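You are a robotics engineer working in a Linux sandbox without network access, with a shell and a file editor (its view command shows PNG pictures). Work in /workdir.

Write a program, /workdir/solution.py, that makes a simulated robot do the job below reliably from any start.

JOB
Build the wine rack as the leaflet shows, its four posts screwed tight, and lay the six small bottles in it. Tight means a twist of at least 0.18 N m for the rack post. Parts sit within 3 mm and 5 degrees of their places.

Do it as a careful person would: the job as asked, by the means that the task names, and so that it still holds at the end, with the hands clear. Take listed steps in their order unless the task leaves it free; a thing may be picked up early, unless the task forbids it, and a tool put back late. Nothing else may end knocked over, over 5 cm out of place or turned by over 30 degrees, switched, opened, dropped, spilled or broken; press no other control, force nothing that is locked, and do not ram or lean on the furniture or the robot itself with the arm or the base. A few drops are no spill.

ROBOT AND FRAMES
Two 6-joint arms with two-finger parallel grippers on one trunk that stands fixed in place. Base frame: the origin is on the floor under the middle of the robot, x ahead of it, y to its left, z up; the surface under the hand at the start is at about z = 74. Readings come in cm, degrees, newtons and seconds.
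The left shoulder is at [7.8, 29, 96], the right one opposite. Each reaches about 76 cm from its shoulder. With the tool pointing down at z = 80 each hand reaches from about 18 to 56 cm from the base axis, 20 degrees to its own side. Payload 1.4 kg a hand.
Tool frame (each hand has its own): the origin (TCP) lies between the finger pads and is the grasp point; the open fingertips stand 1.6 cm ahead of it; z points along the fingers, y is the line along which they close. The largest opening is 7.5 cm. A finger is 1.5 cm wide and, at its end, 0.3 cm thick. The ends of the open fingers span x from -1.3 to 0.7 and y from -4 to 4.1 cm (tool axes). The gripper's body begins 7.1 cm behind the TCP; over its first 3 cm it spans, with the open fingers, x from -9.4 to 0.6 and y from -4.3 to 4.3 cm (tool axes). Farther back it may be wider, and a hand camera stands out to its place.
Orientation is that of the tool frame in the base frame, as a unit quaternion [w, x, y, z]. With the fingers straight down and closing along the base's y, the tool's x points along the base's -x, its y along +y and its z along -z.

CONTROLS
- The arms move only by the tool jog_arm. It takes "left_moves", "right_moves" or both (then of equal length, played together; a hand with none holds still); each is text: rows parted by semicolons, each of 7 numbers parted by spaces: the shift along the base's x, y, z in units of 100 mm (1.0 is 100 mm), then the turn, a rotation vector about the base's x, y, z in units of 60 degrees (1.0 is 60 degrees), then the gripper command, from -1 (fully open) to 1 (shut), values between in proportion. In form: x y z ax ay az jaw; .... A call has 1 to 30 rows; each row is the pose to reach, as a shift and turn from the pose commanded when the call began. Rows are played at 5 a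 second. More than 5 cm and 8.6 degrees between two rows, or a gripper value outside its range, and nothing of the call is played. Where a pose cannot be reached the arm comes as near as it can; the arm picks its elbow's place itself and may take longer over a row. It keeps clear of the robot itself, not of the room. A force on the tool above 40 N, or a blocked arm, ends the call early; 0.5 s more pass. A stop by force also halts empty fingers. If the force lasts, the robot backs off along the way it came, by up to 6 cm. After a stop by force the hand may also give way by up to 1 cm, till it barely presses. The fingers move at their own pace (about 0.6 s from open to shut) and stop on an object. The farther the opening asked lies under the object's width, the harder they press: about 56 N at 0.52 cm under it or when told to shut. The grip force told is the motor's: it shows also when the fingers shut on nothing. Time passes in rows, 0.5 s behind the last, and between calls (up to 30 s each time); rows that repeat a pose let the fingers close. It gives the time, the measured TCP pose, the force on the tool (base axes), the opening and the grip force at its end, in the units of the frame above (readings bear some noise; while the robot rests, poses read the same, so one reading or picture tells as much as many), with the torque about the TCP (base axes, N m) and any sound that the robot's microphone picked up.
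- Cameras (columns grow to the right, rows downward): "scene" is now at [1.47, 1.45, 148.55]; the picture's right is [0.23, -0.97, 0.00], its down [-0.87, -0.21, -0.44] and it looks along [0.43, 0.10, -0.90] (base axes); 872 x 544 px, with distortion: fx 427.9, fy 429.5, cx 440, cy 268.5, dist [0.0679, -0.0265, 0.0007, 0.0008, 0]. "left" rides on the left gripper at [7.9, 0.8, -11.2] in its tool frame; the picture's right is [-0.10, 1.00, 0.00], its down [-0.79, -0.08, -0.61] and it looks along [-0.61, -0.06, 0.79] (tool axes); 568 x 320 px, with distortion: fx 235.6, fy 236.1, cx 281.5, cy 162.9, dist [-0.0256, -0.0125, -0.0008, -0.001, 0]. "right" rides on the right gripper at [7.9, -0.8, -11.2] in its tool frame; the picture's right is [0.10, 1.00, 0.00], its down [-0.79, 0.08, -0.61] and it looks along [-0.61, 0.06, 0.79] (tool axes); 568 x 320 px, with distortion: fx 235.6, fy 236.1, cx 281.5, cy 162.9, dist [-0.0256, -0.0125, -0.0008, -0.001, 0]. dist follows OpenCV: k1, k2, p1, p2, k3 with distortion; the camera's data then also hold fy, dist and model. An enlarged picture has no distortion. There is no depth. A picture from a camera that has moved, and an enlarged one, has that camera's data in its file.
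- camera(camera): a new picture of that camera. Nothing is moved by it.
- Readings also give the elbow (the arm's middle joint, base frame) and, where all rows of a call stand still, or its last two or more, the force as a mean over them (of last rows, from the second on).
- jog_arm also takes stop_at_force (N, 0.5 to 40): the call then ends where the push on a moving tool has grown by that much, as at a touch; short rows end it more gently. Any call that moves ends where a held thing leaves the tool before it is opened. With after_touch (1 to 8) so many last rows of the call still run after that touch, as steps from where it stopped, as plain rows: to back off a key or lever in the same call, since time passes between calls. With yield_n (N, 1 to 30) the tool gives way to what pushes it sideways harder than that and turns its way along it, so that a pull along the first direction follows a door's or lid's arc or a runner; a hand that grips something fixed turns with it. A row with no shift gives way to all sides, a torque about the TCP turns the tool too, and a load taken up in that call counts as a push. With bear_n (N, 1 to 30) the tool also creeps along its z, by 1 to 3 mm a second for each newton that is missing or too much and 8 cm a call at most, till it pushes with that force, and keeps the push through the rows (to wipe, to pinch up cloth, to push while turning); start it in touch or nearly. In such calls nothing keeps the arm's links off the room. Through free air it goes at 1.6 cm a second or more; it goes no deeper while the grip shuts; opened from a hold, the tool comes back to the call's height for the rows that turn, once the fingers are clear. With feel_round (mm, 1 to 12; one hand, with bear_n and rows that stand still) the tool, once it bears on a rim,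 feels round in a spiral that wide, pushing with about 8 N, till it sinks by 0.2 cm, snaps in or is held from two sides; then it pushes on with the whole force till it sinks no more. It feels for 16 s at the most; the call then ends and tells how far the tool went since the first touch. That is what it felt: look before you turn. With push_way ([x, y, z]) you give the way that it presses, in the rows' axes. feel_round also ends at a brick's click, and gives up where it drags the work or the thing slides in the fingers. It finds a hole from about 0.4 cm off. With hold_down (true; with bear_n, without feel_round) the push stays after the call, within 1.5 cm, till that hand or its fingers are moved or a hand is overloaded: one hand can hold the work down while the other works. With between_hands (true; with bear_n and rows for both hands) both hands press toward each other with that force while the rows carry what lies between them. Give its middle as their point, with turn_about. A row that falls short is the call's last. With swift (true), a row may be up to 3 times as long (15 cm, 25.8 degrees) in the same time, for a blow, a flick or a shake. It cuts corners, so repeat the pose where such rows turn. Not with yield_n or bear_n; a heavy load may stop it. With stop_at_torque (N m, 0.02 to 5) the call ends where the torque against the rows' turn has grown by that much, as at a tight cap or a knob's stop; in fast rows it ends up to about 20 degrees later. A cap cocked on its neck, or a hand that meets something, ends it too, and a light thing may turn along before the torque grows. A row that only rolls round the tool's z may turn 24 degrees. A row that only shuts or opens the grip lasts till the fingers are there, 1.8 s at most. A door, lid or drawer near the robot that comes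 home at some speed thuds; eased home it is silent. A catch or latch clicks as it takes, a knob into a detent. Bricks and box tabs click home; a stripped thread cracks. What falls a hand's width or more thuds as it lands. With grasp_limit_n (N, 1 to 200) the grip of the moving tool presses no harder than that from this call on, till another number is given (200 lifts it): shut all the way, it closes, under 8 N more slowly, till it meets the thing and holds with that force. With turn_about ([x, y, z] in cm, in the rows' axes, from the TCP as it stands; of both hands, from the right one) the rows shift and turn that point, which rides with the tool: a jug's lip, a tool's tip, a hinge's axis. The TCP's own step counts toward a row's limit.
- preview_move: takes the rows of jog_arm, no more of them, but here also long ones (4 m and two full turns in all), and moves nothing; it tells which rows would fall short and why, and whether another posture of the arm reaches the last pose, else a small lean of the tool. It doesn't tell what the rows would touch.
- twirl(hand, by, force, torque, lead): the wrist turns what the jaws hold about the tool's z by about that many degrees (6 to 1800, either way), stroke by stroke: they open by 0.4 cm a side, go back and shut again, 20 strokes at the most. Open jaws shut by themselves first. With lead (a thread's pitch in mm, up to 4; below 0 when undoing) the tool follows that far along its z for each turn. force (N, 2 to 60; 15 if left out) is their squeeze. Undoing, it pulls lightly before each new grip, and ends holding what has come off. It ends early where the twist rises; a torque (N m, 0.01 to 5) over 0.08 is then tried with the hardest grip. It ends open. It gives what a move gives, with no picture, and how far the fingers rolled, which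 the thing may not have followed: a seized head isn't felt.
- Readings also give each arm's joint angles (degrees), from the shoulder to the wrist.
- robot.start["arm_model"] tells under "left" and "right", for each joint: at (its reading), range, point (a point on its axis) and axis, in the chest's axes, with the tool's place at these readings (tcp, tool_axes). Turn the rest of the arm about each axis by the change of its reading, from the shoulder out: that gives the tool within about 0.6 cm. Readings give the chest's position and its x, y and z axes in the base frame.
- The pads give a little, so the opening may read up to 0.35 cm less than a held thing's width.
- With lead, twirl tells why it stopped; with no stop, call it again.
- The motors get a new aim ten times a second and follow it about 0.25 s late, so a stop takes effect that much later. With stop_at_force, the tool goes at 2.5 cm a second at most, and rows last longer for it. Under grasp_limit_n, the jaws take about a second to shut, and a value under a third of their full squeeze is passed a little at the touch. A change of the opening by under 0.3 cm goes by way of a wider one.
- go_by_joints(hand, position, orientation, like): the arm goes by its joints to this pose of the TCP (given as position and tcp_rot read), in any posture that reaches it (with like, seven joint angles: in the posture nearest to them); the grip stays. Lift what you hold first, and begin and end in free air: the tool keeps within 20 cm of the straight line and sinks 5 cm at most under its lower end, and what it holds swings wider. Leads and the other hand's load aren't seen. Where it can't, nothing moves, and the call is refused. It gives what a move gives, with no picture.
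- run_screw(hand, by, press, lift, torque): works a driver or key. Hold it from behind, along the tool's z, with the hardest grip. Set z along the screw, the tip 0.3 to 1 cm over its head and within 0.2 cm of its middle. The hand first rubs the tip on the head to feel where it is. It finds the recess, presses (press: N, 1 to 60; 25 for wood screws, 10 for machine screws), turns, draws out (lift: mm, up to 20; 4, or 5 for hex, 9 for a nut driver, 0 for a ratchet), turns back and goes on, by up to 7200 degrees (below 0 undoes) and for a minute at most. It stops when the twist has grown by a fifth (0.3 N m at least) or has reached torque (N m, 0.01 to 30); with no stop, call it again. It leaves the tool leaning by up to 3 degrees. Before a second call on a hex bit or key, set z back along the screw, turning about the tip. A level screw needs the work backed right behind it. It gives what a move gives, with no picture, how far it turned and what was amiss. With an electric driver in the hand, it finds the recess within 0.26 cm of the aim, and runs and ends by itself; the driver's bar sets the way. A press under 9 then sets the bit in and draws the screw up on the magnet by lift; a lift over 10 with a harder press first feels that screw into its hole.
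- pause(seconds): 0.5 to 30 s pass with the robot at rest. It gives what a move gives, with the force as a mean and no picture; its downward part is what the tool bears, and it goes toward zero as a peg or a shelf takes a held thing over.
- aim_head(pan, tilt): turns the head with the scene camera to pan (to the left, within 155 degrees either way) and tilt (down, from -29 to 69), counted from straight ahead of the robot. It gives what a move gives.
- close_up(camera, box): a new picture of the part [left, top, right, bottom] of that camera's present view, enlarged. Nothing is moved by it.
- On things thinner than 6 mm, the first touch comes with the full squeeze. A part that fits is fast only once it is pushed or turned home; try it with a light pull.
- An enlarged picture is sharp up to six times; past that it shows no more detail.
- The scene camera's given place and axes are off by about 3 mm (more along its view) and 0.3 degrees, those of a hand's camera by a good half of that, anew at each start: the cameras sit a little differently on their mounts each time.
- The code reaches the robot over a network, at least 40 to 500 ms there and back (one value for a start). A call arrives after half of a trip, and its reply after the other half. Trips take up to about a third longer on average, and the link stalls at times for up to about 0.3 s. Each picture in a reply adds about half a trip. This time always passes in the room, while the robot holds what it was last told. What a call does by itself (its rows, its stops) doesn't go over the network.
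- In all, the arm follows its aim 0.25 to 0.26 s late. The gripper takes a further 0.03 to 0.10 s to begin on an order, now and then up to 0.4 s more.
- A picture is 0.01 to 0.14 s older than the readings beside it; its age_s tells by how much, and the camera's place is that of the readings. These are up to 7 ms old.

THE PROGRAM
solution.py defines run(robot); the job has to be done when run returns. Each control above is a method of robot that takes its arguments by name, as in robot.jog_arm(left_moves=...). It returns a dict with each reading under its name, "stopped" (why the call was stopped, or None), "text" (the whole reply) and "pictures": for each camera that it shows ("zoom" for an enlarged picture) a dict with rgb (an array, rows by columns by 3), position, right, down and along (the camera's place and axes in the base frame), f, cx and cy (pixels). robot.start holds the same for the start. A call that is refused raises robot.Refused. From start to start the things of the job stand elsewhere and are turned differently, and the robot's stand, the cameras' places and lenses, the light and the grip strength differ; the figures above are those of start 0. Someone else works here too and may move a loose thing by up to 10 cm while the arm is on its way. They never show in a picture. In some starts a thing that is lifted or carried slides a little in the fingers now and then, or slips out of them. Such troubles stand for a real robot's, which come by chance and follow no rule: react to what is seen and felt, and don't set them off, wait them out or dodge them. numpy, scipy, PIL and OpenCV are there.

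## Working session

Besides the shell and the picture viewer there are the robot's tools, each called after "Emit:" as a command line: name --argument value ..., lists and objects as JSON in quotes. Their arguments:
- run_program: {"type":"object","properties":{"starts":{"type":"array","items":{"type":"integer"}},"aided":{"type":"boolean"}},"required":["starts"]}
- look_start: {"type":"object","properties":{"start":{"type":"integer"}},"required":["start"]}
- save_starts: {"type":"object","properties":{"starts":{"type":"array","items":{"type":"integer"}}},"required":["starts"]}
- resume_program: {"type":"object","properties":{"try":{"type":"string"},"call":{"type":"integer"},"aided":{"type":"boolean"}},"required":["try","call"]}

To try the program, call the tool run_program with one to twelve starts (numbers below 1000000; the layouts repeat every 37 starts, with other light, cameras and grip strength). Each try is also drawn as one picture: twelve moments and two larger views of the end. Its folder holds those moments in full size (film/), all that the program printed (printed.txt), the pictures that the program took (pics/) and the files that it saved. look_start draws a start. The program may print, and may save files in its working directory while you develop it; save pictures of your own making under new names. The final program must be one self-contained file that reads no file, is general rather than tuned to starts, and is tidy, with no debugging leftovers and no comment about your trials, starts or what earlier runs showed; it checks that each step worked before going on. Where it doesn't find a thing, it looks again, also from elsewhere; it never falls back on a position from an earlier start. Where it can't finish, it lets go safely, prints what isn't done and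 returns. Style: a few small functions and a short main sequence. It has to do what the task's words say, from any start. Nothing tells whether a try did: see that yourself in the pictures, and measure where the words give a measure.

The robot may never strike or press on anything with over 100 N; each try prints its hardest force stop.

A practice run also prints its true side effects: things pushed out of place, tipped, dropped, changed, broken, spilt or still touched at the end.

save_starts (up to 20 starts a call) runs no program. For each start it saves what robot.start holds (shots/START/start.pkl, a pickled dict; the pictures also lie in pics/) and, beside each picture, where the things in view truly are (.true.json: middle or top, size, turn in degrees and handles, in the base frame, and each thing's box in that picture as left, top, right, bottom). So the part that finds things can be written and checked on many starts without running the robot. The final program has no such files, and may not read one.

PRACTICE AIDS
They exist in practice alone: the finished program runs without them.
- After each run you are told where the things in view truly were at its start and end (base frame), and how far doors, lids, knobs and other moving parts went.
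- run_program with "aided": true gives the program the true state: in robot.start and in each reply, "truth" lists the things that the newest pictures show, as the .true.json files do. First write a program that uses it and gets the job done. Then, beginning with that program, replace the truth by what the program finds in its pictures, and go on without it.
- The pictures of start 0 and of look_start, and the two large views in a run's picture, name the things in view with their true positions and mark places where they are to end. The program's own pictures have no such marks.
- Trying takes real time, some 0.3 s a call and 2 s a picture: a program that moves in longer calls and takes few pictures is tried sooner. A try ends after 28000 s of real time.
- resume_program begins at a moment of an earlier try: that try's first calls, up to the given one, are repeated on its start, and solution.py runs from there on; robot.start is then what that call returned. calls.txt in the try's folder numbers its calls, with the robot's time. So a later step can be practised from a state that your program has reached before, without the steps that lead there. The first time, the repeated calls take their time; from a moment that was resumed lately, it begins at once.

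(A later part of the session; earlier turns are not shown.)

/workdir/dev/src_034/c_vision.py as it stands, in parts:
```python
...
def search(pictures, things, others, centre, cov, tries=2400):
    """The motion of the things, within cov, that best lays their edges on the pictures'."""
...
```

View /workdir/dev/t.png

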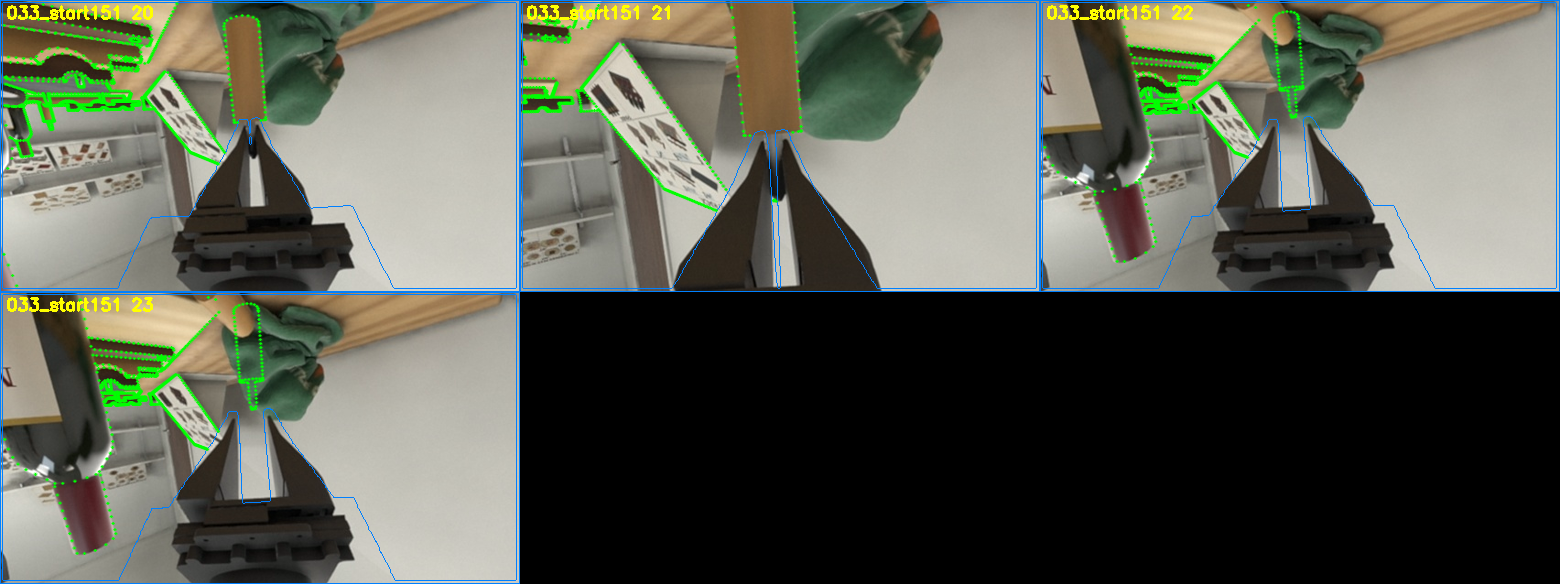

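```bash
cd /workdir; n=$(grep -n "PICK.*bottle(" runs/034_start178/log.txt | grep FINAL | sed -n 2p | cut -d: -f1); sed -n "$n,$((n+75))p" runs/034_start178/log.txt | grep -v "   move \|views\| look " | cut -c1-220; cat src/e_arm.py | sed -n 60,270p
```

```text
 1166.7 PICK call 559 l bottle(50,40,83.2) g2 cost 4.2 -> [48.54 -0.21 79.59] FINAL [] true-model [-0.24  0.21 -0.05] yaw 168.0 tilt 0
 1190.2   track 267 bottle(50,40,83.2) 1 [ 0.03 -0.01 -0.03 -0.    0.01  0.  ] 0.72 88
 1195.5   track 269 bottle(50,40,83.2) 1 [ 0.04 -0.06 -0.03 -0.07 -0.05  0.  ] 0.83 75
 1198.1   track 271 bottle(50,40,83.2) 1 [ 0.01 -0.   -0.01 -0.04 -0.07 -0.  ] 0.83 77
 1208.5   shut 4.76
 1211.5   track 272 bottle(50,40,89.8) 1 [-0.02  0.13  0.4  -1.3   1.15  0.51] 0.54 54
 1211.5   track 273 bottle(49,40,87.6) 1 [-0.27 -0.15 -1.74 -4.13 -0.49 -0.71] 0.52 69
 1211.5   track 274 bottle(50,40,87.0) 1 [-0.16 -0.12 -2.32 -3.23  0.61 -1.07] 0.53 72
 1211.5  picked 4.64 grip [ 0.17 -0.04 -0.4  -0.9   0.72 -1.4 ]
 1223.6   track 276 base(39,-8,76.2) 8 [ 0.   -0.   -0.   -0.   -0.    0.05] 0.85 379
 1223.6   track 277 278 bottle(39,-0,84.1) 1 [ 0.38  0.14  0.2  -0.28 -0.12  0.93] 0.61 74
 1223.6   track 279 280 bottle(40,-0,84.2) 1 [2.16 0.19 0.11 1.11 0.93 0.91] 0.76 78
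 1223.6   track 281 282 bottle(41,-0,84.3) 1 [ 2.98  0.01  0.06 -0.87  2.04  0.13] 0.55 85
 1223.6  watch miss [-0.42  1.02  4.47 -0.11  1.03  4.67] true-model [ 2.58  0.24 -0.08] yaw 91.0 tilt 89 | base true-model [-0.02  0.13 -0.05] yaw -90.0 tilt 0
 1227.4   track 284 base(39,-8,76.2) 8 [ 0.01  0.   -0.   -0.    0.   -0.02] 0.82 398
 1227.4   track 285 286 bottle(39,0,81.5) 1 [ 0.64 -0.14  0.32 -0.28 -0.4  -0.78] 0.66 87
 1227.4   track 287 288 bottle(41,0,81.2) 1 [ 2.48  0.07 -0.14  0.01  0.5  -0.11] 0.79 90
 1227.4   track 289 290 bottle(40,0,81.4) 1 [ 1.18  0.08 -0.14 -0.39  1.67 -0.07] 0.55 85
 1227.4  watch miss [-0.74  2.01  1.55 -0.68  2.01  1.67] true-model [ 0.19  0.14 -0.02] yaw 90.0 tilt 90 | base true-model [-0.03  0.13 -0.05] yaw -90.0 tilt 0
 1244.6  hover 15 [ 0.23 -0.03  0.67  0.22 -0.03  0.63]
 1246.0   track 292 base(39,-8,76.2) 8 [ 0.   -0.   -0.   -0.    0.   -0.01] 0.88 402
 1246.0   track 293 294 bottle(39,-1,80.1) 1 [ 0.21 -0.02 -0.27  0.07  1.25 -0.2 ] 0.68 98
 1246.0   track 295 296 bottle(39,-1,80.1) 1 [ 0.21 -0.01 -0.27  0.06  1.28 -0.18] 0.69 98
 1246.0   track 297 298 bottle(39,-1,80.1) 1 [ 0.21 -0.01 -0.27 -0.77  1.28 -0.19] 0.68 98
 1246.0  watch miss [0.6  0.11 0.44 0.38 0.11 0.54] true-model [0.09 0.11 0.02] yaw 90.0 tilt 90 | base true-model [-0.03  0.13 -0.05] yaw -90.0 tilt 0
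 1249.8   track 300 base(39,-8,76.2) 8 [ 0.01 -0.01  0.    0.   -0.    0.02] 0.87 466
 1249.8   track 301 302 bottle(39,-0,81.2) 1 [-0.1  -0.02 -0.04 -0.01  0.24 -0.01] 0.77 99
 1249.8   track 303 304 bottle(39,-0,81.2) 1 [-0.1  -0.02 -0.04 -0.    0.27  0.02] 0.75 99
 1249.8   track 305 306 bottle(39,-0,81.2) 1 [-0.1  -0.02 -0.04  0.03  0.25  0.  ] 0.75 99
 1249.8  watch miss [ 0.1  -0.66  1.55  0.1  -0.66  1.65] true-model [0.06 0.17 0.  ] yaw 90.0 tilt 90 | base true-model [-0.04  0.14 -0.05] yaw -90.0 tilt 0
 1255.5  hover 7 [ 0.14 -0.16  0.7   0.16 -0.16  0.56]
 1256.9   track 308 base(39,-8,76.2) 8 [ 0. -0. -0. -0.  0.  0.] 0.90 373

LINK_BALLS = {0: np.array([(0, 0, z, 6) for z in (20, 26)], float),
              1: np.array([(x, 0, 1 + x / 5, 5.5) for x in (5, 10, 15, 20)]),
              2: np.array([(0, 0, 0, 5), (3.7, 0, 1, 4.5)]),
              3: np.array([(0, 0, 0, 4), (0, 0, 4, 4.5), (0, 0, 7, 3.5)])}


class Arm:
    """One arm. Its joints truly stand at reading + offset, and their friction makes them stop short of their aim."""

    def __init__(self, link, name):
        self.link, self.name, self.side = link, name, SIDE[name]
        self.aim, self.jaw, self.way = self.reading, WIDE, np.ones(6)
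        self.lag, self.sag = LAG.copy(), np.zeros(6)
        self.held, self.grip, self.astray = None, None, False
        # The hand starts turned by some degrees from its reading, but only some millimetres beside it.
        causes = np.eye(15)
        causes[12:, :6] = -jacobian(self.side, self.reading)[:3]
        causes *= [0.7, 0.8, 0.8, 3.5, 2, 2.5, *[POSTURE] * 6, 0.5, 0.6, 0.4]
        self.errors, self.doubt = np.zeros(15), causes @ causes.T

    @property
    def reading(self):
        return np.delete(self.link.now[f'{self.name}_joint angles'], 2)

    @property
    def offset(self):
        return self.errors[:6] + self.errors[6:12]

    @property
    def q(self):
        return self.reading + self.offset

    @property
    def T(self):
        return shift(*self.errors[12:]) @ forward(self.side, self.q)

    @property
    def width(self):
        return self.link.now[f'{self.name}_width']

    @property
    def torque(self):
        return self.link.now[f'{self.name}_torque']

    @property
    def parked(self):
        return np.abs(self.q - PARK).max() < 8

    def reach(self, T):
        """Joint angles for tool poses, and their margin from the limits."""
        q = inverse(self.side, shift(*-self.errors[12:]) @ T)
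        return q, np.minimum(q - self.offset - LOWEST, HIGHEST - q + self.offset).min(-1)

    def nearest(self, T):
        """Like reach, but where a pose is just out of reach the tool leans a little."""
        poses = T.reshape(-1, 4, 4)
        ahead = shift(*poses[:, :3, 3].T) @ turn('z', -self.side * self.reach(poses)[0][:, 0])
        q, margin = self.reach(ahead @ turn('y', LEANS[:, None]) @ inv(ahead) @ poses)
        best = (margin.clip(max=0.5) - 0.1 * np.abs(LEANS[:, None])).argmax(0), np.arange(len(poses))
        return q[best].reshape(*T.shape[:-2], 6), margin[best]

    def joints(self, T):
        q, margin = self.nearest(T)
        if margin.min() < -0.5:
            raise Trouble(f'out of the {self.name} arm\'s reach')
        return q

    def balls(self, q, width=None, loaded=False):
        """Centres (one set for each row of q) and radii of the balls that fill arm, hand and load."""
        frames = links(self.side, q)
        hand = hand_balls(self.side, round(max(self.width, self.jaw) if width is None else width, 1))
        parts = [(frames[k], balls) for k, balls in LINK_BALLS.items()] + [(frames[-1], hand)]
        if loaded and self.held:
            parts.append((frames[-1] @ self.grip, self.held.kind.balls))
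        return np.concatenate([apply(T, b[:, :3]) for T, b in parts], -2) + self.errors[12:], np.concatenate([b[:, 3] for _, b in parts])

    # -------- moving

    def rows(self, aims):
        moves = between(forward(self.side, self.aim), forward(self.side, np.array(aims))) / TWIST_UNITS / [10, 10, 10, 60, 60, 60]
        return ';'.join(' '.join(f'{v:.5f}' for v in (*row, 1 - 2 * self.jaw / WIDE)) for row in moves)

    def paced(self, aims, pace):
        """The aims with more between them, so that no row goes farther than pace cm."""
        out = [self.aim]
        for aim in np.clip(aims, LOWEST, HIGHEST):
            way = forward(self.side, np.linspace(out[-1], aim, 9))
            cm, deg = apart(way[:-1], way[1:])
            rows = max(8 * cm.max() / pace, max(8 * deg.max(), np.abs(aim - out[-1]).max()) / min(8.2, 3 * pace))
            out += list(np.linspace(out[-1], aim, 2 + int(rows))[1:])
        return out[1:]

    def play(self, aims, pace=3.0, **options):
        """Sends the motors through these aims. Gives why the arm stopped early, or None."""
        aims = self.paced(aims, pace)
        while aims:
            turns = apart(forward(self.side, self.aim), forward(self.side, np.array(aims[:30])))[1]
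            count = int(np.cumprod(turns < 168).sum())
            reply = self.link('jog_arm', **{f'{self.name}_moves': self.rows(aims[:count])}, **options)
            self.aim, aims = self.reading if reply['stopped'] else aims[count - 1], aims[count:]
            self.astray |= 'out of reach' in reply['text']
            self.carry()
            if reply['stopped']:
                return reply['stopped']

    def push(self, aims, pace=3.0, **options):
        stopped = self.play(aims, pace, **options)
        if stopped:
            raise Trouble(f'the {self.name} arm was stopped: {stopped}')

    def carry(self):
        if self.held:
            self.held.T = self.T @ self.grip

    def load(self, q):
        """How far the motors have to aim beyond q to bear what the hand holds; only a bottle weighs enough to tell."""
        if not self.held or self.held.kind is not BOTTLE:
            return 0
        heights = (forward(self.side, q + np.eye(7, 6)) @ self.grip @ shift(z=7))[:, 2, 3]
        return BOTTLE_SAG * (heights[:6] - heights[6])

    def leads(self, path):
        """Aims that take the joints along the path in spite of their friction and load."""
        aims, last, lead = [], self.q, self.aim - self.reading
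        for q in path:
            moving = np.abs(q - last) > 0.1
            self.way = np.where(moving, np.sign(q - last), self.way)
            lead, last = np.where(moving, self.sag + self.load(q) + self.lag * self.way, lead), np.where(moving, q, last)
            aims.append(q - self.offset + lead)
        return aims

    def follow(self, path, pace=3.0, free=True, rest=1):
        """Takes the joints along a path. Where that ends in free air, what they lack tells of their friction and load."""
        moving = np.abs(np.array(path) - self.q).max(0) > 0.1
        aims = self.leads(path)
        self.push(aims + aims[-1:] * rest, pace)
        if free:
            error = np.clip(path[-1] - self.q, -1, 1) * moving
            self.sag = np.clip(self.sag + 0.5 * error, -3, 3)
            self.lag = np.clip(self.lag + 0.25 * error * self.way + 0.05 * (LAG - self.lag), 0.4 * LAG, 1.8 * LAG)

    def glide(self, T, pace=1.0, free=True):
        """Takes the tool along a straight line."""
        self.follow(self.joints(straight(self.T, T, pace, 2.5 * pace)), 1.5 * pace + 2, free)

    def withdraw(self, T):
        """Takes the tool along a straight line, as far as it reaches."""
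        q, margin = self.nearest(straight(self.T, T))
        self.follow(q[:max(1, np.cumprod(margin > -2).sum())], 3.5)

    def settle(self, T, within, tries=3):
        """Corrects the tool's pose till it is near enough; height counts half."""
        for _ in range(tries):
            if norm((T - self.T)[:3, 3] * [1, 1, 0.5]) < within and apart(T, self.T)[1] < 8 * within:
                return
            self.glide(T)

    def wiggle(self, T, size, rows=16):
        """Aims at T while each joint swings across its friction by some degrees more."""
        aim = self.joints(T) - self.offset + self.sag
        swing = np.sin(2 * np.pi * np.arange(1, rows + 1)[:, None] / [4.3, 5.2, 6.1, 4.7, 3.9, 7.3] + RNG.uniform(0, 6.3, 6))
        self.push([*(aim + swing * (self.lag + size * np.array([1, 1, 1, 1.7, 1.7, 3]))), aim], 4.5)

    def relax(self):
        """Stops pressing."""
        self.push([self.reading + self.sag])

    def set_jaw(self, width, **options):
        self.jaw = float(np.clip(width, 0, WIDE))
        self.push([self.aim] * 3, **options)

    def resync(self):
        """Makes the motors' aim known again."""
        now = self.link.now
        self.link('go_by_joints', hand=self.name, position=now[f'{self.name}_position'], orientation=now[f'{self.name}_tcp_rot'],
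                  like=now[f'{self.name}_joint angles'])
        self.aim, self.sag, self.astray = np.delete(now[f'{self.name}_joint angles'], 2), np.zeros(6), False

    # -------- the joints' errors: a lasting part, one that changes with the posture, and a shift of the whole arm

    def forget_posture(self, degrees):
        keep = np.r_[np.ones(6), np.full(6, np.exp(-degrees / 40)), np.ones(3)]
        self.errors *= keep
        self.doubt = self.doubt * np.outer(keep, keep) + np.diag(1 - keep ** 2) * POSTURE ** 2

    def pose_doubt(self):
        H = np.c_[np.tile(jacobian(self.side, self.q), 2), np.eye(6, 3)]
        return H, H @ self.doubt @ H.T + spread(0.03, 0.05)

    def learn(self, T, cov):
        """Takes in that the tool was seen at T."""
        for _ in range(2):
            H, before = self.pose_doubt()
            gain = self.doubt @ H.T @ inv(before)
            self.errors += gain @ between(self.T, T)
        after = inv(inv(before) + inv(cov + spread(0.1, 0.2)))
        self.doubt -= gain @ (before - after) @ gain.T
        self.carry()

    def picture(self, box):
        """What the hand's camera sees in this box of its view, with the robot masked."""
        picture = self.link.picture(self.name, box)
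        picture.T = self.T @ inv(forward(self.side, self.reading)) @ picture.T
        picture.hide_trunk()
        for way in (-1, 1):
            for ends in ((1.7, -2.5), (-2.5, -7.1)):
                picture.hide(apply(self.T, np.array([
                    (x, way * (self.width / 2 + y), z) for z in ends for back, thick in [finger_section(z)] for x in (0.7, back) for y in (0, thick)])))
        picture.hide(apply(self.T, grid((0.8, -9.4), (-4.4, 4.4), (-6.9, -10.1))))
        return picture
```

```bash
cd /workdir; n=$(grep -n "PICK.*bottle(" runs/034_start178/log.txt | grep FINAL | sed -n 2p | cut -d: -f1); sed -n "$((n+75)),$((n+175))p" runs/034_start178/log.txt | grep -v "   move \|views\| look \|track.*base" | cut -c1-200; grep -h "FINISH bottle(" runs/03[34]_*/log.txt | awk '{print $5,$6,$7,$8,$9,$10,$11}' | tr -d '[]' | awk '{x=($1<0?-$1:$1); if (x>0.2) print}' | head -20
```

```text
 1256.9   track 309 310 bottle(39,-1,80.0) 1 [ 0.11 -0.06 -0.34 -0.67  1.99 -0.07] 0.76 96
 1256.9   track 311 312 bottle(39,-1,80.0) 1 [ 0.11 -0.06 -0.34 -0.81  1.98 -0.07] 0.76 96
 1256.9   track 313 314 bottle(39,-1,80.0) 1 [ 0.11 -0.06 -0.34 -0.53  1.98 -0.07] 0.77 96
 1256.9  watch miss [ 0.43 -0.14  0.15  0.36 -0.13  0.52] true-model [0.12 0.14 0.04] yaw 89.0 tilt 89 | base true-model [-0.04  0.14 -0.05] yaw -90.0 tilt 0
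 1264.5   track 317 318 bottle(39,-0,79.6) 1 [0. 0. 0. 0. 0. 0.] 0.37 108
 1264.5 TROUBLE call 620 the bottle does not sit in its place
 1264.5 FINISH bottle(39,-0,79.6) miss [-0.04 -0.04 -0.   -0.01 -0.04 -0.  ] true-model [ 0.19 -0.34  0.42] yaw 90.0 tilt 85 | base true-model [-0.07  0.16 -0.05] yaw -90.0 tilt 0
 1271.6 SURVEY call 623 True
 1282.0   track 320 board(46,24,74.4) 1 [0.01 0.01 0.   0.   0.   0.02] 0.61 147
 1282.0   track 321 board(45,-40,74.4) 1 [ 0.   -0.05 -0.   -0.   -0.    0.06] 0.67 166
 1282.0  WEEDED ['bottle(39,-0,79.6)']
 1282.0  find 322 1.9s ['bottle(60,-57,83.2) 0.86', 'bottle(59,27,84.0) 0.87', 'bottle(30,31,84.0) 0.81', 'bottle(35,-64,76.5) 0.78', 'neck rail(45,13,76.6) 0.96', 'bottle rail(45,19,76.2) 0.97', 'cro
 1282.0  find 323 0.6 0.4s [] lacking ['bottle']
 1282.0  LOOKOUT left [ 37.  -9. 110.  78. 102. -96.] [ 30.  22. 101.] 66.4 525.0 0.2s
 1299.0  find 325 0.6 0.6s [] lacking ['bottle']
 1299.0  LOOKOUT left [ 24.  23.  72.  79.  84. -47.] [ 40.  16. 100.] 40.6 471.9 0.3s
 1305.9  find 327 0.6 0.5s [] lacking ['bottle']
 1305.9  LOOKOUT right [17. 14. 91. 78. 68. 82.] [ 34. -11. 100.] 54.7 439.4 0.3s
 1327.2  find 329 0.6 0.4s [] lacking ['bottle']
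 1327.2  LOOKOUT left [   1.   -5.  113.   66.  110. -105.] [34. 39. 99.] 48.8 395.7 0.1s
 1345.6  find 331 0.6 0.4s [] lacking ['bottle']
 1345.6  LOOKOUT right [  6.  -2. 109.  72. 105. -93.] [ 34. -36.  98.] 38.9 356.7 0.2s
 1364.7  find 333 0.6 0.3s ['bottle(79,29,76.5) 0.79'] lacking []
 1364.7   track 334 bottle(79,29,76.5) 1 [0. 0. 0. 0. 0. 0.] 0.47 30
 1364.7  LOOKOUT right [ -7.  -3. 109.  77. 114. -84.] [ 29. -44. 101.] 25.2 325.5 0.3s
 1369.0  find 336 0.6 0.5s [] lacking ['bottle']
 1369.0  LOOKOUT left [ -4.  20.  76.  80.  84. -64.] [ 41.  34. 100.] 19.9 305.3 0.2s
 1386.0  find 338 0.6 0.3s [] lacking ['bottle']
 1386.0  LOOKOUT right [-32. -10. 109.  75. 110.  72.] [ 25. -44. 100.] 15.2 289.4 0.2s
 1400.2  find 340 0.6 0.4s [] lacking ['bottle']
 1400.2  LOOKOUT left [  5.  39.  48.  77.  86. -16.] [51. 26. 99.] 18.5 277.3 0.2s
 1417.9  find 342 0.6 0.3s [] lacking ['bottle']
 1417.9  LOOKOUT right [  6.  30.  73.  73.  67. 100.] [ 47. -15.  99.] 24.9 262.5 0.2s
 1438.1  find 344 0.6 0.3s [] lacking ['bottle']
 1438.1  LOOKOUT right [ 16.  19.  78.  81.  89. -37.] [ 38. -23.  99.] 14.2 242.6 0.1s
 1444.7  find 346 0.6 0.3s [] lacking ['bottle']
 1444.7  LOOKOUT left [ -6. -11. 116.  78. 107. -80.] [ 25.  41. 100.] 9.7 231.2 0.2s
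 1462.7  find 348 0.6 0.6s [] lacking ['bottle']
 1462.7 PICK call 685 l bottle(30,31,84.0) g2 cost 4.3 -> [48.73 -0.2  79.58] FINAL [] true-model [-0.25  0.1  -0.05] yaw -112.0 tilt 0
 1476.9   track 350 bottle(30,31,84.0) 1 [-0.01 -0.06 -0.04 -0.04  0.05  0.  ] 0.83 88
 1481.7   track 352 bottle(30,31,83.9) 1 [ 0.01 -0.1  -0.08  0.07  0.03  0.  ] 0.81 80
 1484.5   track 354 bottle(30,31,84.1) 1 [-0.09  0.09  0.18 -0.03  0.1  -0.01] 0.74 78
 1490.9   shut 4.76
```

```bash
cd /workdir; cat > dev/ev9.py <<'E'
import glob,re,numpy as np
np.set_printoptions(precision=2,suppress=True,linewidth=200)
R=[]
for f in sorted(glob.glob('/workdir/runs/03[0-9]_*/log.txt')):
    last=None;n=0
    for l in open(f):
        if 'PICK' in l: n=0
        if 'watch miss' in l: last=np.array(re.search(r'miss \[(.*?)\]',l)[1].split(),float);n+=1
        if ' track ' in l and 'bottle(' in l: sh=l.split()[-2]
        if 'FINISH bottle(' in l:
            m=re.search(r'tilt (\d+)',l)
            R.append((f[14:26],l.split()[0],n,last,sh,m and int(m[1])))
M=np.array([r[3] for r in R]);print(len(R));print(np.percentile(M,[2,10,50,90,98],axis=0))
print(np.percentile([float(r[4]) for r in R],[0,2,10,50]),np.bincount([r[2] for r in R]))
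for r in R:
    if np.abs(r[3][[0,3]]).max()>0.25 or np.abs(r[3][[2,5]]).max()>0.4 or float(r[4])<0.6 or abs((r[5] or 90)-90)>1: print(*r)
E
python3 dev/ev9.py
```

```text
122
[[-0.22 -0.22 -0.22 -0.12 -0.22 -0.09]
 [-0.12 -0.19 -0.11 -0.07 -0.19 -0.06]
 [-0.   -0.06  0.02 -0.01 -0.06  0.02]
 [ 0.13  0.09  0.19  0.06  0.09  0.14]
 [ 0.2   0.14  0.33  0.14  0.14  0.21]]
[0.37 0.71 0.76 0.85] [ 0  0  0 65  0 38  0 16  0  3]
033_start159 1761.8 5 [-0.   -0.06  0.41 -0.04 -0.06  0.06] 0.75 90
033_start165 1160.3 3 [-0.27  0.13  0.11 -0.    0.13 -0.01] 0.93 90
034_start171 1817.2 5 [-0.13 -0.14  0.44 -0.11 -0.14  0.26] 0.72 90
034_start178 1264.5 5 [ 0.43 -0.14  0.15  0.36 -0.13  0.52] 0.37 85
```

```bash
cd /workdir; for d in runs/034_*; do echo $d $(tail -1 $d/printed.txt) $(tail -1 $d/calls.txt | cut -c1-40) $(stat -c %y $d/log.txt | cut -c12-19); done; head -5 runs/034_start108/calls.txt | cut -c1-200; nproc; ls runs/034_start108 runs/034_start108/pics | head -30; sed -n 1,30p src/a_geometry.py; sed -n 1,60p src/e_arm.py
```

```text
runs/034_start108 3783 s real 165 s cpu 1196 1992.2 s close_up 23:16:02
runs/034_start150 3461 s real 156 s cpu 1214 1769.4 s close_up 23:12:13
runs/034_start153 3985 s real 175 s cpu 1128 2115.1 s close_up 23:19:24
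runs/034_start154 3528 s real 166 s cpu 1139 1862.3 s close_up 23:13:48
runs/034_start160 6526 s real 251 s cpu 1877 3269.8 s close_up 00:01:37
runs/034_start171 3419 s real 169 s cpu 1109 1830.6 s close_up 23:10:39
runs/034_start172 3076 s real 139 s cpu 1015 1620.1 s close_up 23:05:02
runs/034_start176 3700 s real 156 s cpu 1132 1953.7 s close_up 23:14:39
runs/034_start178 8253 s real 417 s cpu 2049 4996.3 s close_up 00:32:11
runs/034_start183 3366 s real 162 s cpu 1126 1689.1 s close_up 23:10:14
runs/034_start188 3503 s real 241 s cpu 992 2391.4 s close_up 23:12:27
runs/034_start196 3673 s real 167 s cpu 1124 2038.2 s close_up 23:16:10
1 0.8 s go_by_joints
2 5.8 s jog_arm
3 6.7 s go_by_joints
4 11.8 s jog_arm
5 13.0 s aim_head
2
runs/034_start108:
calls.txt
d
film
film.png
log.txt
pics
printed.txt
solution.py
states.pkl

runs/034_start108/pics:
000_left.json
000_left.png
000_right.json
000_right.png
000_scene.json
000_scene.png
008_zoom.json
008_zoom.png
009_zoom.json
009_zoom.png
010_zoom.json
010_zoom.png
011_zoom.json
011_zoom.png
012_zoom.json
012_zoom.png
013_zoom.json
013_zoom.png
"""Builds the wine rack and lays the six bottles in it. Lengths are in cm, angles in degrees."""
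import contextlib
import copy
import functools
import itertools
from typing import NamedTuple

import cv2
import numpy as np
from scipy import ndimage
from scipy.spatial.transform import Rotation

inv, norm = np.linalg.inv, np.linalg.norm
RNG = np.random.default_rng(0)
TABLE, TABLE_HALF, TRUNK_TOP, TRUNK_FRONT, TRUNK_HALF = 74.0, 60.5, 86.2, 16.5, 44.0
UP = np.array([0.0, 0.0, 1.0])
TWIST_UNITS = np.array([1, 1, 1, *np.radians([1, 1, 1])])


class Trouble(Exception):
    """A step did not work as planned."""


# ---------------------------------------------------------------- poses (4 x 4, or stacks of them)

def unit(v):
    return v / np.maximum(norm(v, axis=-1, keepdims=True), 1e-12)


def shift(x=0.0, y=0.0, z=0.0):


# ---------------------------------------------------------------- the robot

PARK = np.array([-125, 8, 78, 80, 90, 0.0])
LAG = np.array([0.45, 1.3, 1.0, 1.0, 0.9, 0.9])
BOTTLE_SAG = np.array([0, 1.5, 1.2, 10, 10, 0])
POSTURE, WIDE, EMPTY = 0.4, 7.5, 0.4
LEANS = np.linspace(-10, 10, 21)
HEAD_VIEW, HAND_VIEW, GRIP_VIEW = np.array([872, 544]), np.array([568, 320]), (100, 32, 470, 242)
HAND_CAMERA = shift(7.9, 0, -11.2) @ turn('y', -37.7)


def framing(low, high, view, least):
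    """A box of the view's shape that holds this one; it takes up at least that share of the view's width."""
    half = view * np.clip(((high - low) / view).max(), least, 1) / 2
    middle = np.clip((low + high) / 2, half, view - half)
    return np.r_[middle - half, middle + half]


class Link:
    """Calls the robot's controls and keeps the newest readings."""

    def __init__(self, robot):
        self.robot, self.now = robot, robot.start

    def __call__(self, control, **arguments):
        try:
            reply = getattr(self.robot, control)(**arguments)
        except self.robot.Refused as why:
            raise Trouble(f'{control} was refused: {why}') from None
        self.now = {**self.now, **reply}
        return reply

    def picture(self, camera, box):
        shot = next(iter(self('close_up', camera=camera, box=[int(v) for v in box])['pictures'].values()))
        T = shift(*shot['position'])
        T[:3, :3] = Rotation.from_matrix(np.c_[shot['right'], shot['down'], shot['along']]).as_matrix()
        return Picture(shot['rgb'], T, shot['f'], (shot['cx'], shot['cy']))


def finger_section(z):
    """A finger's least x and its thickness at z (tool axes)."""
    return np.interp(z, [-6.5, -2.5, 1.6], [-9.4, -3.6, -0.8]), np.interp(z, [-6.5, -2.5, 1.6], [2.4, 1.1, 0.3])


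@functools.cache
def hand_balls(side, width):
    """Balls that fill the hand (tool frame); those far from the pads include some slack."""
    balls = []
    for z in (1.45, 0.7, -0.2, -1.2, -2.4, -3.7, -5.0, -6.3):
        back, thick = finger_section(z)
        r = thick / 2
        for x in np.linspace(0.7 - r, back + r, int((0.7 - back) / max(0.8, 2 * r)) + 2):
            balls += [(x, way * (width / 2 + r), z, 1.2 * r) for way in (-1, 1)]
    balls += [(x, y, -8.7, 2.0) for x in (-0.7, -3.2, -5.6, -8.1) for y in (-3, -1, 1, 3)]
    balls += [(-4.4, 0, z, 3.8) for z in (-12, -15, -18)] + [(x, 0.5 * side, -13, 1.7) for x in (1, 3.5, 6)]
    return np.array(balls + [(8.8, 0.8 * side, -12.3, 2.4)])
```

```bash
cd /workdir; grep -n "PICK\|TROUBLE\|SURVEY\|ADDED\|WEEDED\|BLOCKED\|>>\|DRAG" runs/034_start160/log.txt | cut -c1-150 | head -70; grep -c TROUBLE runs/034_*/log.txt; grep -h TROUBLE runs/034_*/log.txt runs/033_*/log.txt | cut -d' ' -f4- | sed 's/.*call [0-9]* //' | cut -c1-60 | sort | uniq -c | sort -rn
```

```text
20:   75.4 DRAG call 28 [46.95 -5.41 76.1 ] 89.0 true-model [ 0.15  0.01 -0.  ] yaw -91.0 tilt 0
38:  108.9 DRAG call 44 [42.54 -7.62 76.2 ] 77.5 true-model [ 0.16  0.02 -0.1 ] yaw -103.0 tilt 0
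58:  160.6 PICK call 64 l bottle rail(45,19,76.2) g3 cost 3.4 -> [44.78 -6.52 75.56] FINAL [] true-model [ 0.29 -0.04 -0.  ] yaw 0.0 tilt 0
172:  276.0 PICK call 150 l neck rail(45,14,76.7) g1 cost 2.0 -> [33.71 -6.68 75.52] FINAL [] true-model [ 0.28 -0.04 -0.05] yaw 0.0 tilt 0
457:  561.0 PICK call 359 r post(28,-10,79.0) g0 cost 1.6 -> [ 33.97 -20.06  77.17] FINAL [] true-model [ 0.22  0.01 -0.05] yaw -57.0 tilt 0
526:  733.6    >> 424 jog_arm ['stopped in row 16 (right hand): the torque grew by the amount asked; the commanded pose is now the measured one']
540:  752.7 PICK call 437 l post(45,24,79.8) g0 cost 1.6 -> [33.75  6.97 77.08] FINAL [] true-model [ 0.29 -0.06 -0.05] yaw 120.0 tilt 0
638:  949.8 PICK call 526 r post(29,-48,79.8) g0 cost 1.7 -> [ 45.04 -19.89  77.21] FINAL [] true-model [ 0.13  0.13 -0.05] yaw 22.0 tilt 0
751: 1162.7    >> 625 jog_arm ['stopped in row 17 (right hand): the torque grew by the amount asked; the commanded pose is now the measured one']
762: 1177.7 PICK call 635 r post(46,-58,79.0) g0 cost 7.1 -> [ 27.44 -14.91  74.  ]  [] true-model [-0.71 37.5   3.15] yaw -180.0 tilt 0
790: 1228.1 PICK call 661 l post(27,-15,78.9) g0 cost 1.6 -> [44.69  7.09 77.12] FINAL [] true-model [ 6.62 -5.16  3.29] yaw -93.0 tilt 0
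1360: 1806.5 TROUBLE call 1073 the post does not go on
1371: 1825.5 SURVEY call 1084 True
1378: 1840.2 PICK call 1093 l post(48,17,79.8) g0 cost 1.5 -> [44.56  7.01 77.12] FINAL [] true-model [-14.52 -10.13   2.35] yaw 78.0 tilt 0
1624: 2195.5    >> 1297 jog_arm ['stopped in row 3 (left hand): the torque grew by the amount asked; the commanded pose is now the measured one']
1638: 2212.1 PICK call 1310 l bottle(53,35,84.0) g4 cost 2.1 -> [48.9  -6.42 79.59] FINAL [] true-model [ 0.31 -0.09 -0.05] yaw -166.0 tilt 0
1689: 2268.9 PICK call 1344 l bottle(37,41,83.2) g2 cost 4.1 -> [48.77  1.09 79.56] FINAL [] true-model [ 0.33 -0.08 -0.05] yaw -95.0 tilt 0
1742: 2339.7 PICK call 1384 r bottle(38,-51,84.0) g2 cost 4.3 -> [ 48.94 -13.92  79.61] FINAL [] true-model [ 0.06  0.1  -0.05] yaw 164.0 tilt 0
1877: 2548.7 PICK call 1489 l bottle rail(60,-6,75.4) g5 cost 5.9 -> [44.66 -6.47 84.2 ] FINAL [] true-model [ 0.24 -0.06  0.  ] yaw 101.0 tilt 0
1946: 2633.7 PICK call 1540 r neck rail(52,-33,76.6) g0 cost 2.0 -> [33.6  -6.56 84.18] FINAL [] true-model [ 0.16 -0.01 -0.05] yaw 176.0 tilt 0
2002: 2713.0 PICK call 1585 l cross tie(60,33,75.4) g0 cost 4.0 -> [38.95  7.03 85.77] FINAL [] true-model [ 0.35 -0.06  0.  ] yaw 84.0 tilt 0
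2090: 2824.4 PICK call 1653 r cross tie(53,-40,75.4) g1 cost 6.1 -> [ 39.33 -19.93  85.82] FINAL [] true-model [0.14 0.   0.  ] yaw 0.0 tilt 0
2104: 2867.1 TROUBLE call 1669 the fingers did not close on it
2107: 2872.3 SURVEY call 1672 True
2113: 2884.3  WEEDED ['cross tie(53,-40,75.3)']
2115: 2884.3 PICK call 1681 r cross tie(54,-41,75.4) g13 cost 7.4 -> [ 39.39 -20.03  85.82] FINAL [] true-model [0.16 0.02 0.  ] yaw -5.0 tilt 0
2169: 2949.3 PICK call 1719 r bottle(41,-42,84.0) g4 cost 2.3 -> [48.73 -6.42 88.21] FINAL [] true-model [ 0.08  0.07 -0.05] yaw 119.0 tilt 0
2238: 3020.9 PICK call 1764 l bottle(37,31,84.0) g4 cost 3.3 -> [48.6   1.13 88.2 ] FINAL [] true-model [ 0.29 -0.05 -0.05] yaw 29.0 tilt 0
2293: 3094.4 PICK call 1803 r bottle(59,-65,76.5) g13 cost 14.8 -> [58.91 -7.47 76.5 ]  [] true-model [ 0.21 -0.03 -0.2 ] yaw 5.0 tilt 91
2321: 3166.6 PICK call 1831 l bottle(59,1,76.7) g0 cost 5.1 -> [ 48.87 -13.86  88.23] FINAL [] true-model [-0.13 -0.23 -0.41] yaw -175.0 tilt 91
runs/034_start108/log.txt:1
runs/034_start150/log.txt:2
runs/034_start153/log.txt:0
runs/034_start154/log.txt:0
runs/034_start160/log.txt:2
runs/034_start171/log.txt:0
runs/034_start172/log.txt:1
runs/034_start176/log.txt:0
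runs/034_start178/log.txt:14
runs/034_start183/log.txt:1
runs/034_start188/log.txt:11
runs/034_start196/log.txt:2
     22 no way to move a post
     12 no post was found
      9 something is in the way of the bottle
      6 no way to move a bottle
      3 no bottle was found
      2 the left arm was stopped: stopped in row 1 (left hand): the 
      2 the fingers did not close on it
      2 the cross tie is not where it was
      2 the bottle rail does not sit in the fingers as it should
      1 the right arm was stopped: stopped in row 5 (right hand): th
      1 the right arm was stopped: stopped in row 3 (right hand): th
      1 the right arm was stopped: stopped in row 15 (right hand): t
      1 the right arm was stopped: stopped in row 12 (right hand): t
      1 the post is not where it was
      1 the post does not go on
      1 the left arm was stopped: stopped in row 7 (left hand): the 
      1 the left arm was stopped: stopped in row 13 (left hand): the
      1 the bottle rail is not where it was
      1 the bottle is not where it was
      1 the bottle does not sit in its place
      1 the bottle does not lie well
      1 the base is not where it was
      1 the base is not where it should be
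      1 something has been moved
```

```bash
cd /workdir; sed -n 790,1640p runs/034_start160/log.txt | grep "watch miss\|hover\|wiggle\|picked\|FINISH\|TROUBLE" | cut -c1-175 | awk 'NR<=26 || NR>95' | head -75
```

```text
 1277.2  picked 2.46 grip [-0.04  0.08 -0.25  0.31 -0.04  0.57]
 1283.2  watch miss [-0.82  0.16  5.02 -0.59 -0.04  5.02] true-model [-10.96  -0.91  -4.99] yaw 78.0 tilt 0 | base true-model [ 0.09 -0.14 -0.04] yaw -89.0 tilt 0
 1287.3  watch miss [-0.68  0.2   3.29 -0.47  0.03  3.29] true-model [-11.05  -0.78  -3.26] yaw 78.0 tilt 0 | base true-model [ 0.09 -0.15 -0.04] yaw -89.0 tilt 0
 1306.7  hover 15 [-0.1  -0.45  1.27 -0.03 -0.36  1.27]
 1308.6  watch miss [-0.12 -0.15  0.96 -0.14 -0.18  0.96] true-model [-10.81  -0.35  -0.93] yaw 78.0 tilt 0 | base true-model [ 0.09 -0.15 -0.04] yaw -89.0 tilt 0
 1314.6  watch miss [-0.31 -0.48  2.68 -0.31 -0.41  2.68] true-model [-10.52  -0.51  -2.65] yaw 78.0 tilt 0 | base true-model [ 0.09 -0.14 -0.04] yaw -89.0 tilt 0
 1333.8  hover 15 [-0.58 -0.95  1.02 -0.45 -0.76  1.01]
 1335.5  watch miss [-0.18 -0.22  0.98 -0.12 -0.14  0.98] true-model [-10.8   -0.35  -0.95] yaw 78.0 tilt 0 | base true-model [ 0.09 -0.14 -0.04] yaw -89.0 tilt 0
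 1341.5  watch miss [-0.2  -0.35  2.73 -0.19 -0.3   2.73] true-model [-10.63  -0.4   -2.7 ] yaw 78.0 tilt 0 | base true-model [ 0.1  -0.13 -0.04] yaw -89.0 tilt 0
 1360.6  hover 15 [-0.15 -0.13  1.32 -0.12 -0.1   1.32]
 1362.6  watch miss [-0.26 -0.36  1.03 -0.26 -0.39  1.03] true-model [-10.56  -0.46  -1.  ] yaw 78.0 tilt 0 | base true-model [ 0.11 -0.14 -0.04] yaw -89.0 tilt 0
 1368.8  watch miss [-0.34 -0.43  2.62 -0.29 -0.38  2.62] true-model [-10.55  -0.52  -2.59] yaw 78.0 tilt 0 | base true-model [ 0.1  -0.14 -0.04] yaw -89.0 tilt 0
 1388.0  hover 15 [-0.43 -0.95  0.89 -0.33 -0.79  0.89]
 1389.9  watch miss [-0.5  -0.73  0.97 -0.47 -0.79  0.97] true-model [-10.12  -0.67  -0.94] yaw 78.0 tilt 0 | base true-model [ 0.12 -0.12 -0.04] yaw -89.0 tilt 0
 1396.3  watch miss [-0.21 -0.28  2.6  -0.11 -0.19  2.59] true-model [-10.71  -0.35  -2.57] yaw 78.0 tilt 0 | base true-model [ 0.12 -0.13 -0.04] yaw -89.0 tilt 0
 1403.3  hover 7 [-0.08  0.05  1.4  -0.1   0.    1.4 ]
 1405.3  watch miss [-0.37 -0.19  1.02 -0.38 -0.19  1.02] true-model [-10.76  -0.57  -0.99] yaw 78.0 tilt 0 | base true-model [ 0.12 -0.13 -0.04] yaw -89.0 tilt 0
 1411.4  watch miss [-0.46 -0.36  2.62 -0.43 -0.27  2.62] true-model [-10.62  -0.63  -2.59] yaw 78.0 tilt 0 | base true-model [ 0.12 -0.12 -0.04] yaw -89.0 tilt 0
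 1430.5  hover 15 [-0.17 -0.74  0.86 -0.1  -0.6   0.86]
 1432.2  watch miss [-0.24 -0.6   0.88 -0.2  -0.62  0.88] true-model [-10.16  -0.4   -0.85] yaw 78.0 tilt 0 | base true-model [ 0.14 -0.11 -0.04] yaw -89.0 tilt 0
 1437.8  watch miss [-0.1  -0.47  2.79 -0.04 -0.42  2.79] true-model [-10.37  -0.26  -2.76] yaw 78.0 tilt 0 | base true-model [ 0.13 -0.12 -0.04] yaw -89.0 tilt 0
 1457.1  hover 15 [-0.79 -1.43  0.48 -0.58 -1.1   0.47]
 1458.8  watch miss [-0.88 -1.43  0.05 -0.66 -1.12  0.04] true-model [-9.54 -0.93 -0.01] yaw 78.0 tilt 0 | base true-model [ 0.14 -0.12 -0.04] yaw -89.0 tilt 0
 1465.0  watch miss [-0.18 -0.47  2.94 -0.12 -0.31  2.94] true-model [-10.44  -0.34  -2.91] yaw 78.0 tilt 0 | base true-model [ 0.13 -0.13 -0.04] yaw -89.0 tilt 0
 1483.6  hover 15 [-0.48 -1.06  0.94 -0.36 -0.89  0.94]
 1485.3  watch miss [-0.57 -0.89  0.92 -0.49 -0.85  0.92] true-model [-9.9  -0.72 -0.89] yaw 78.0 tilt 0 | base true-model [ 0.14 -0.12 -0.04] yaw -89.0 tilt 0
```

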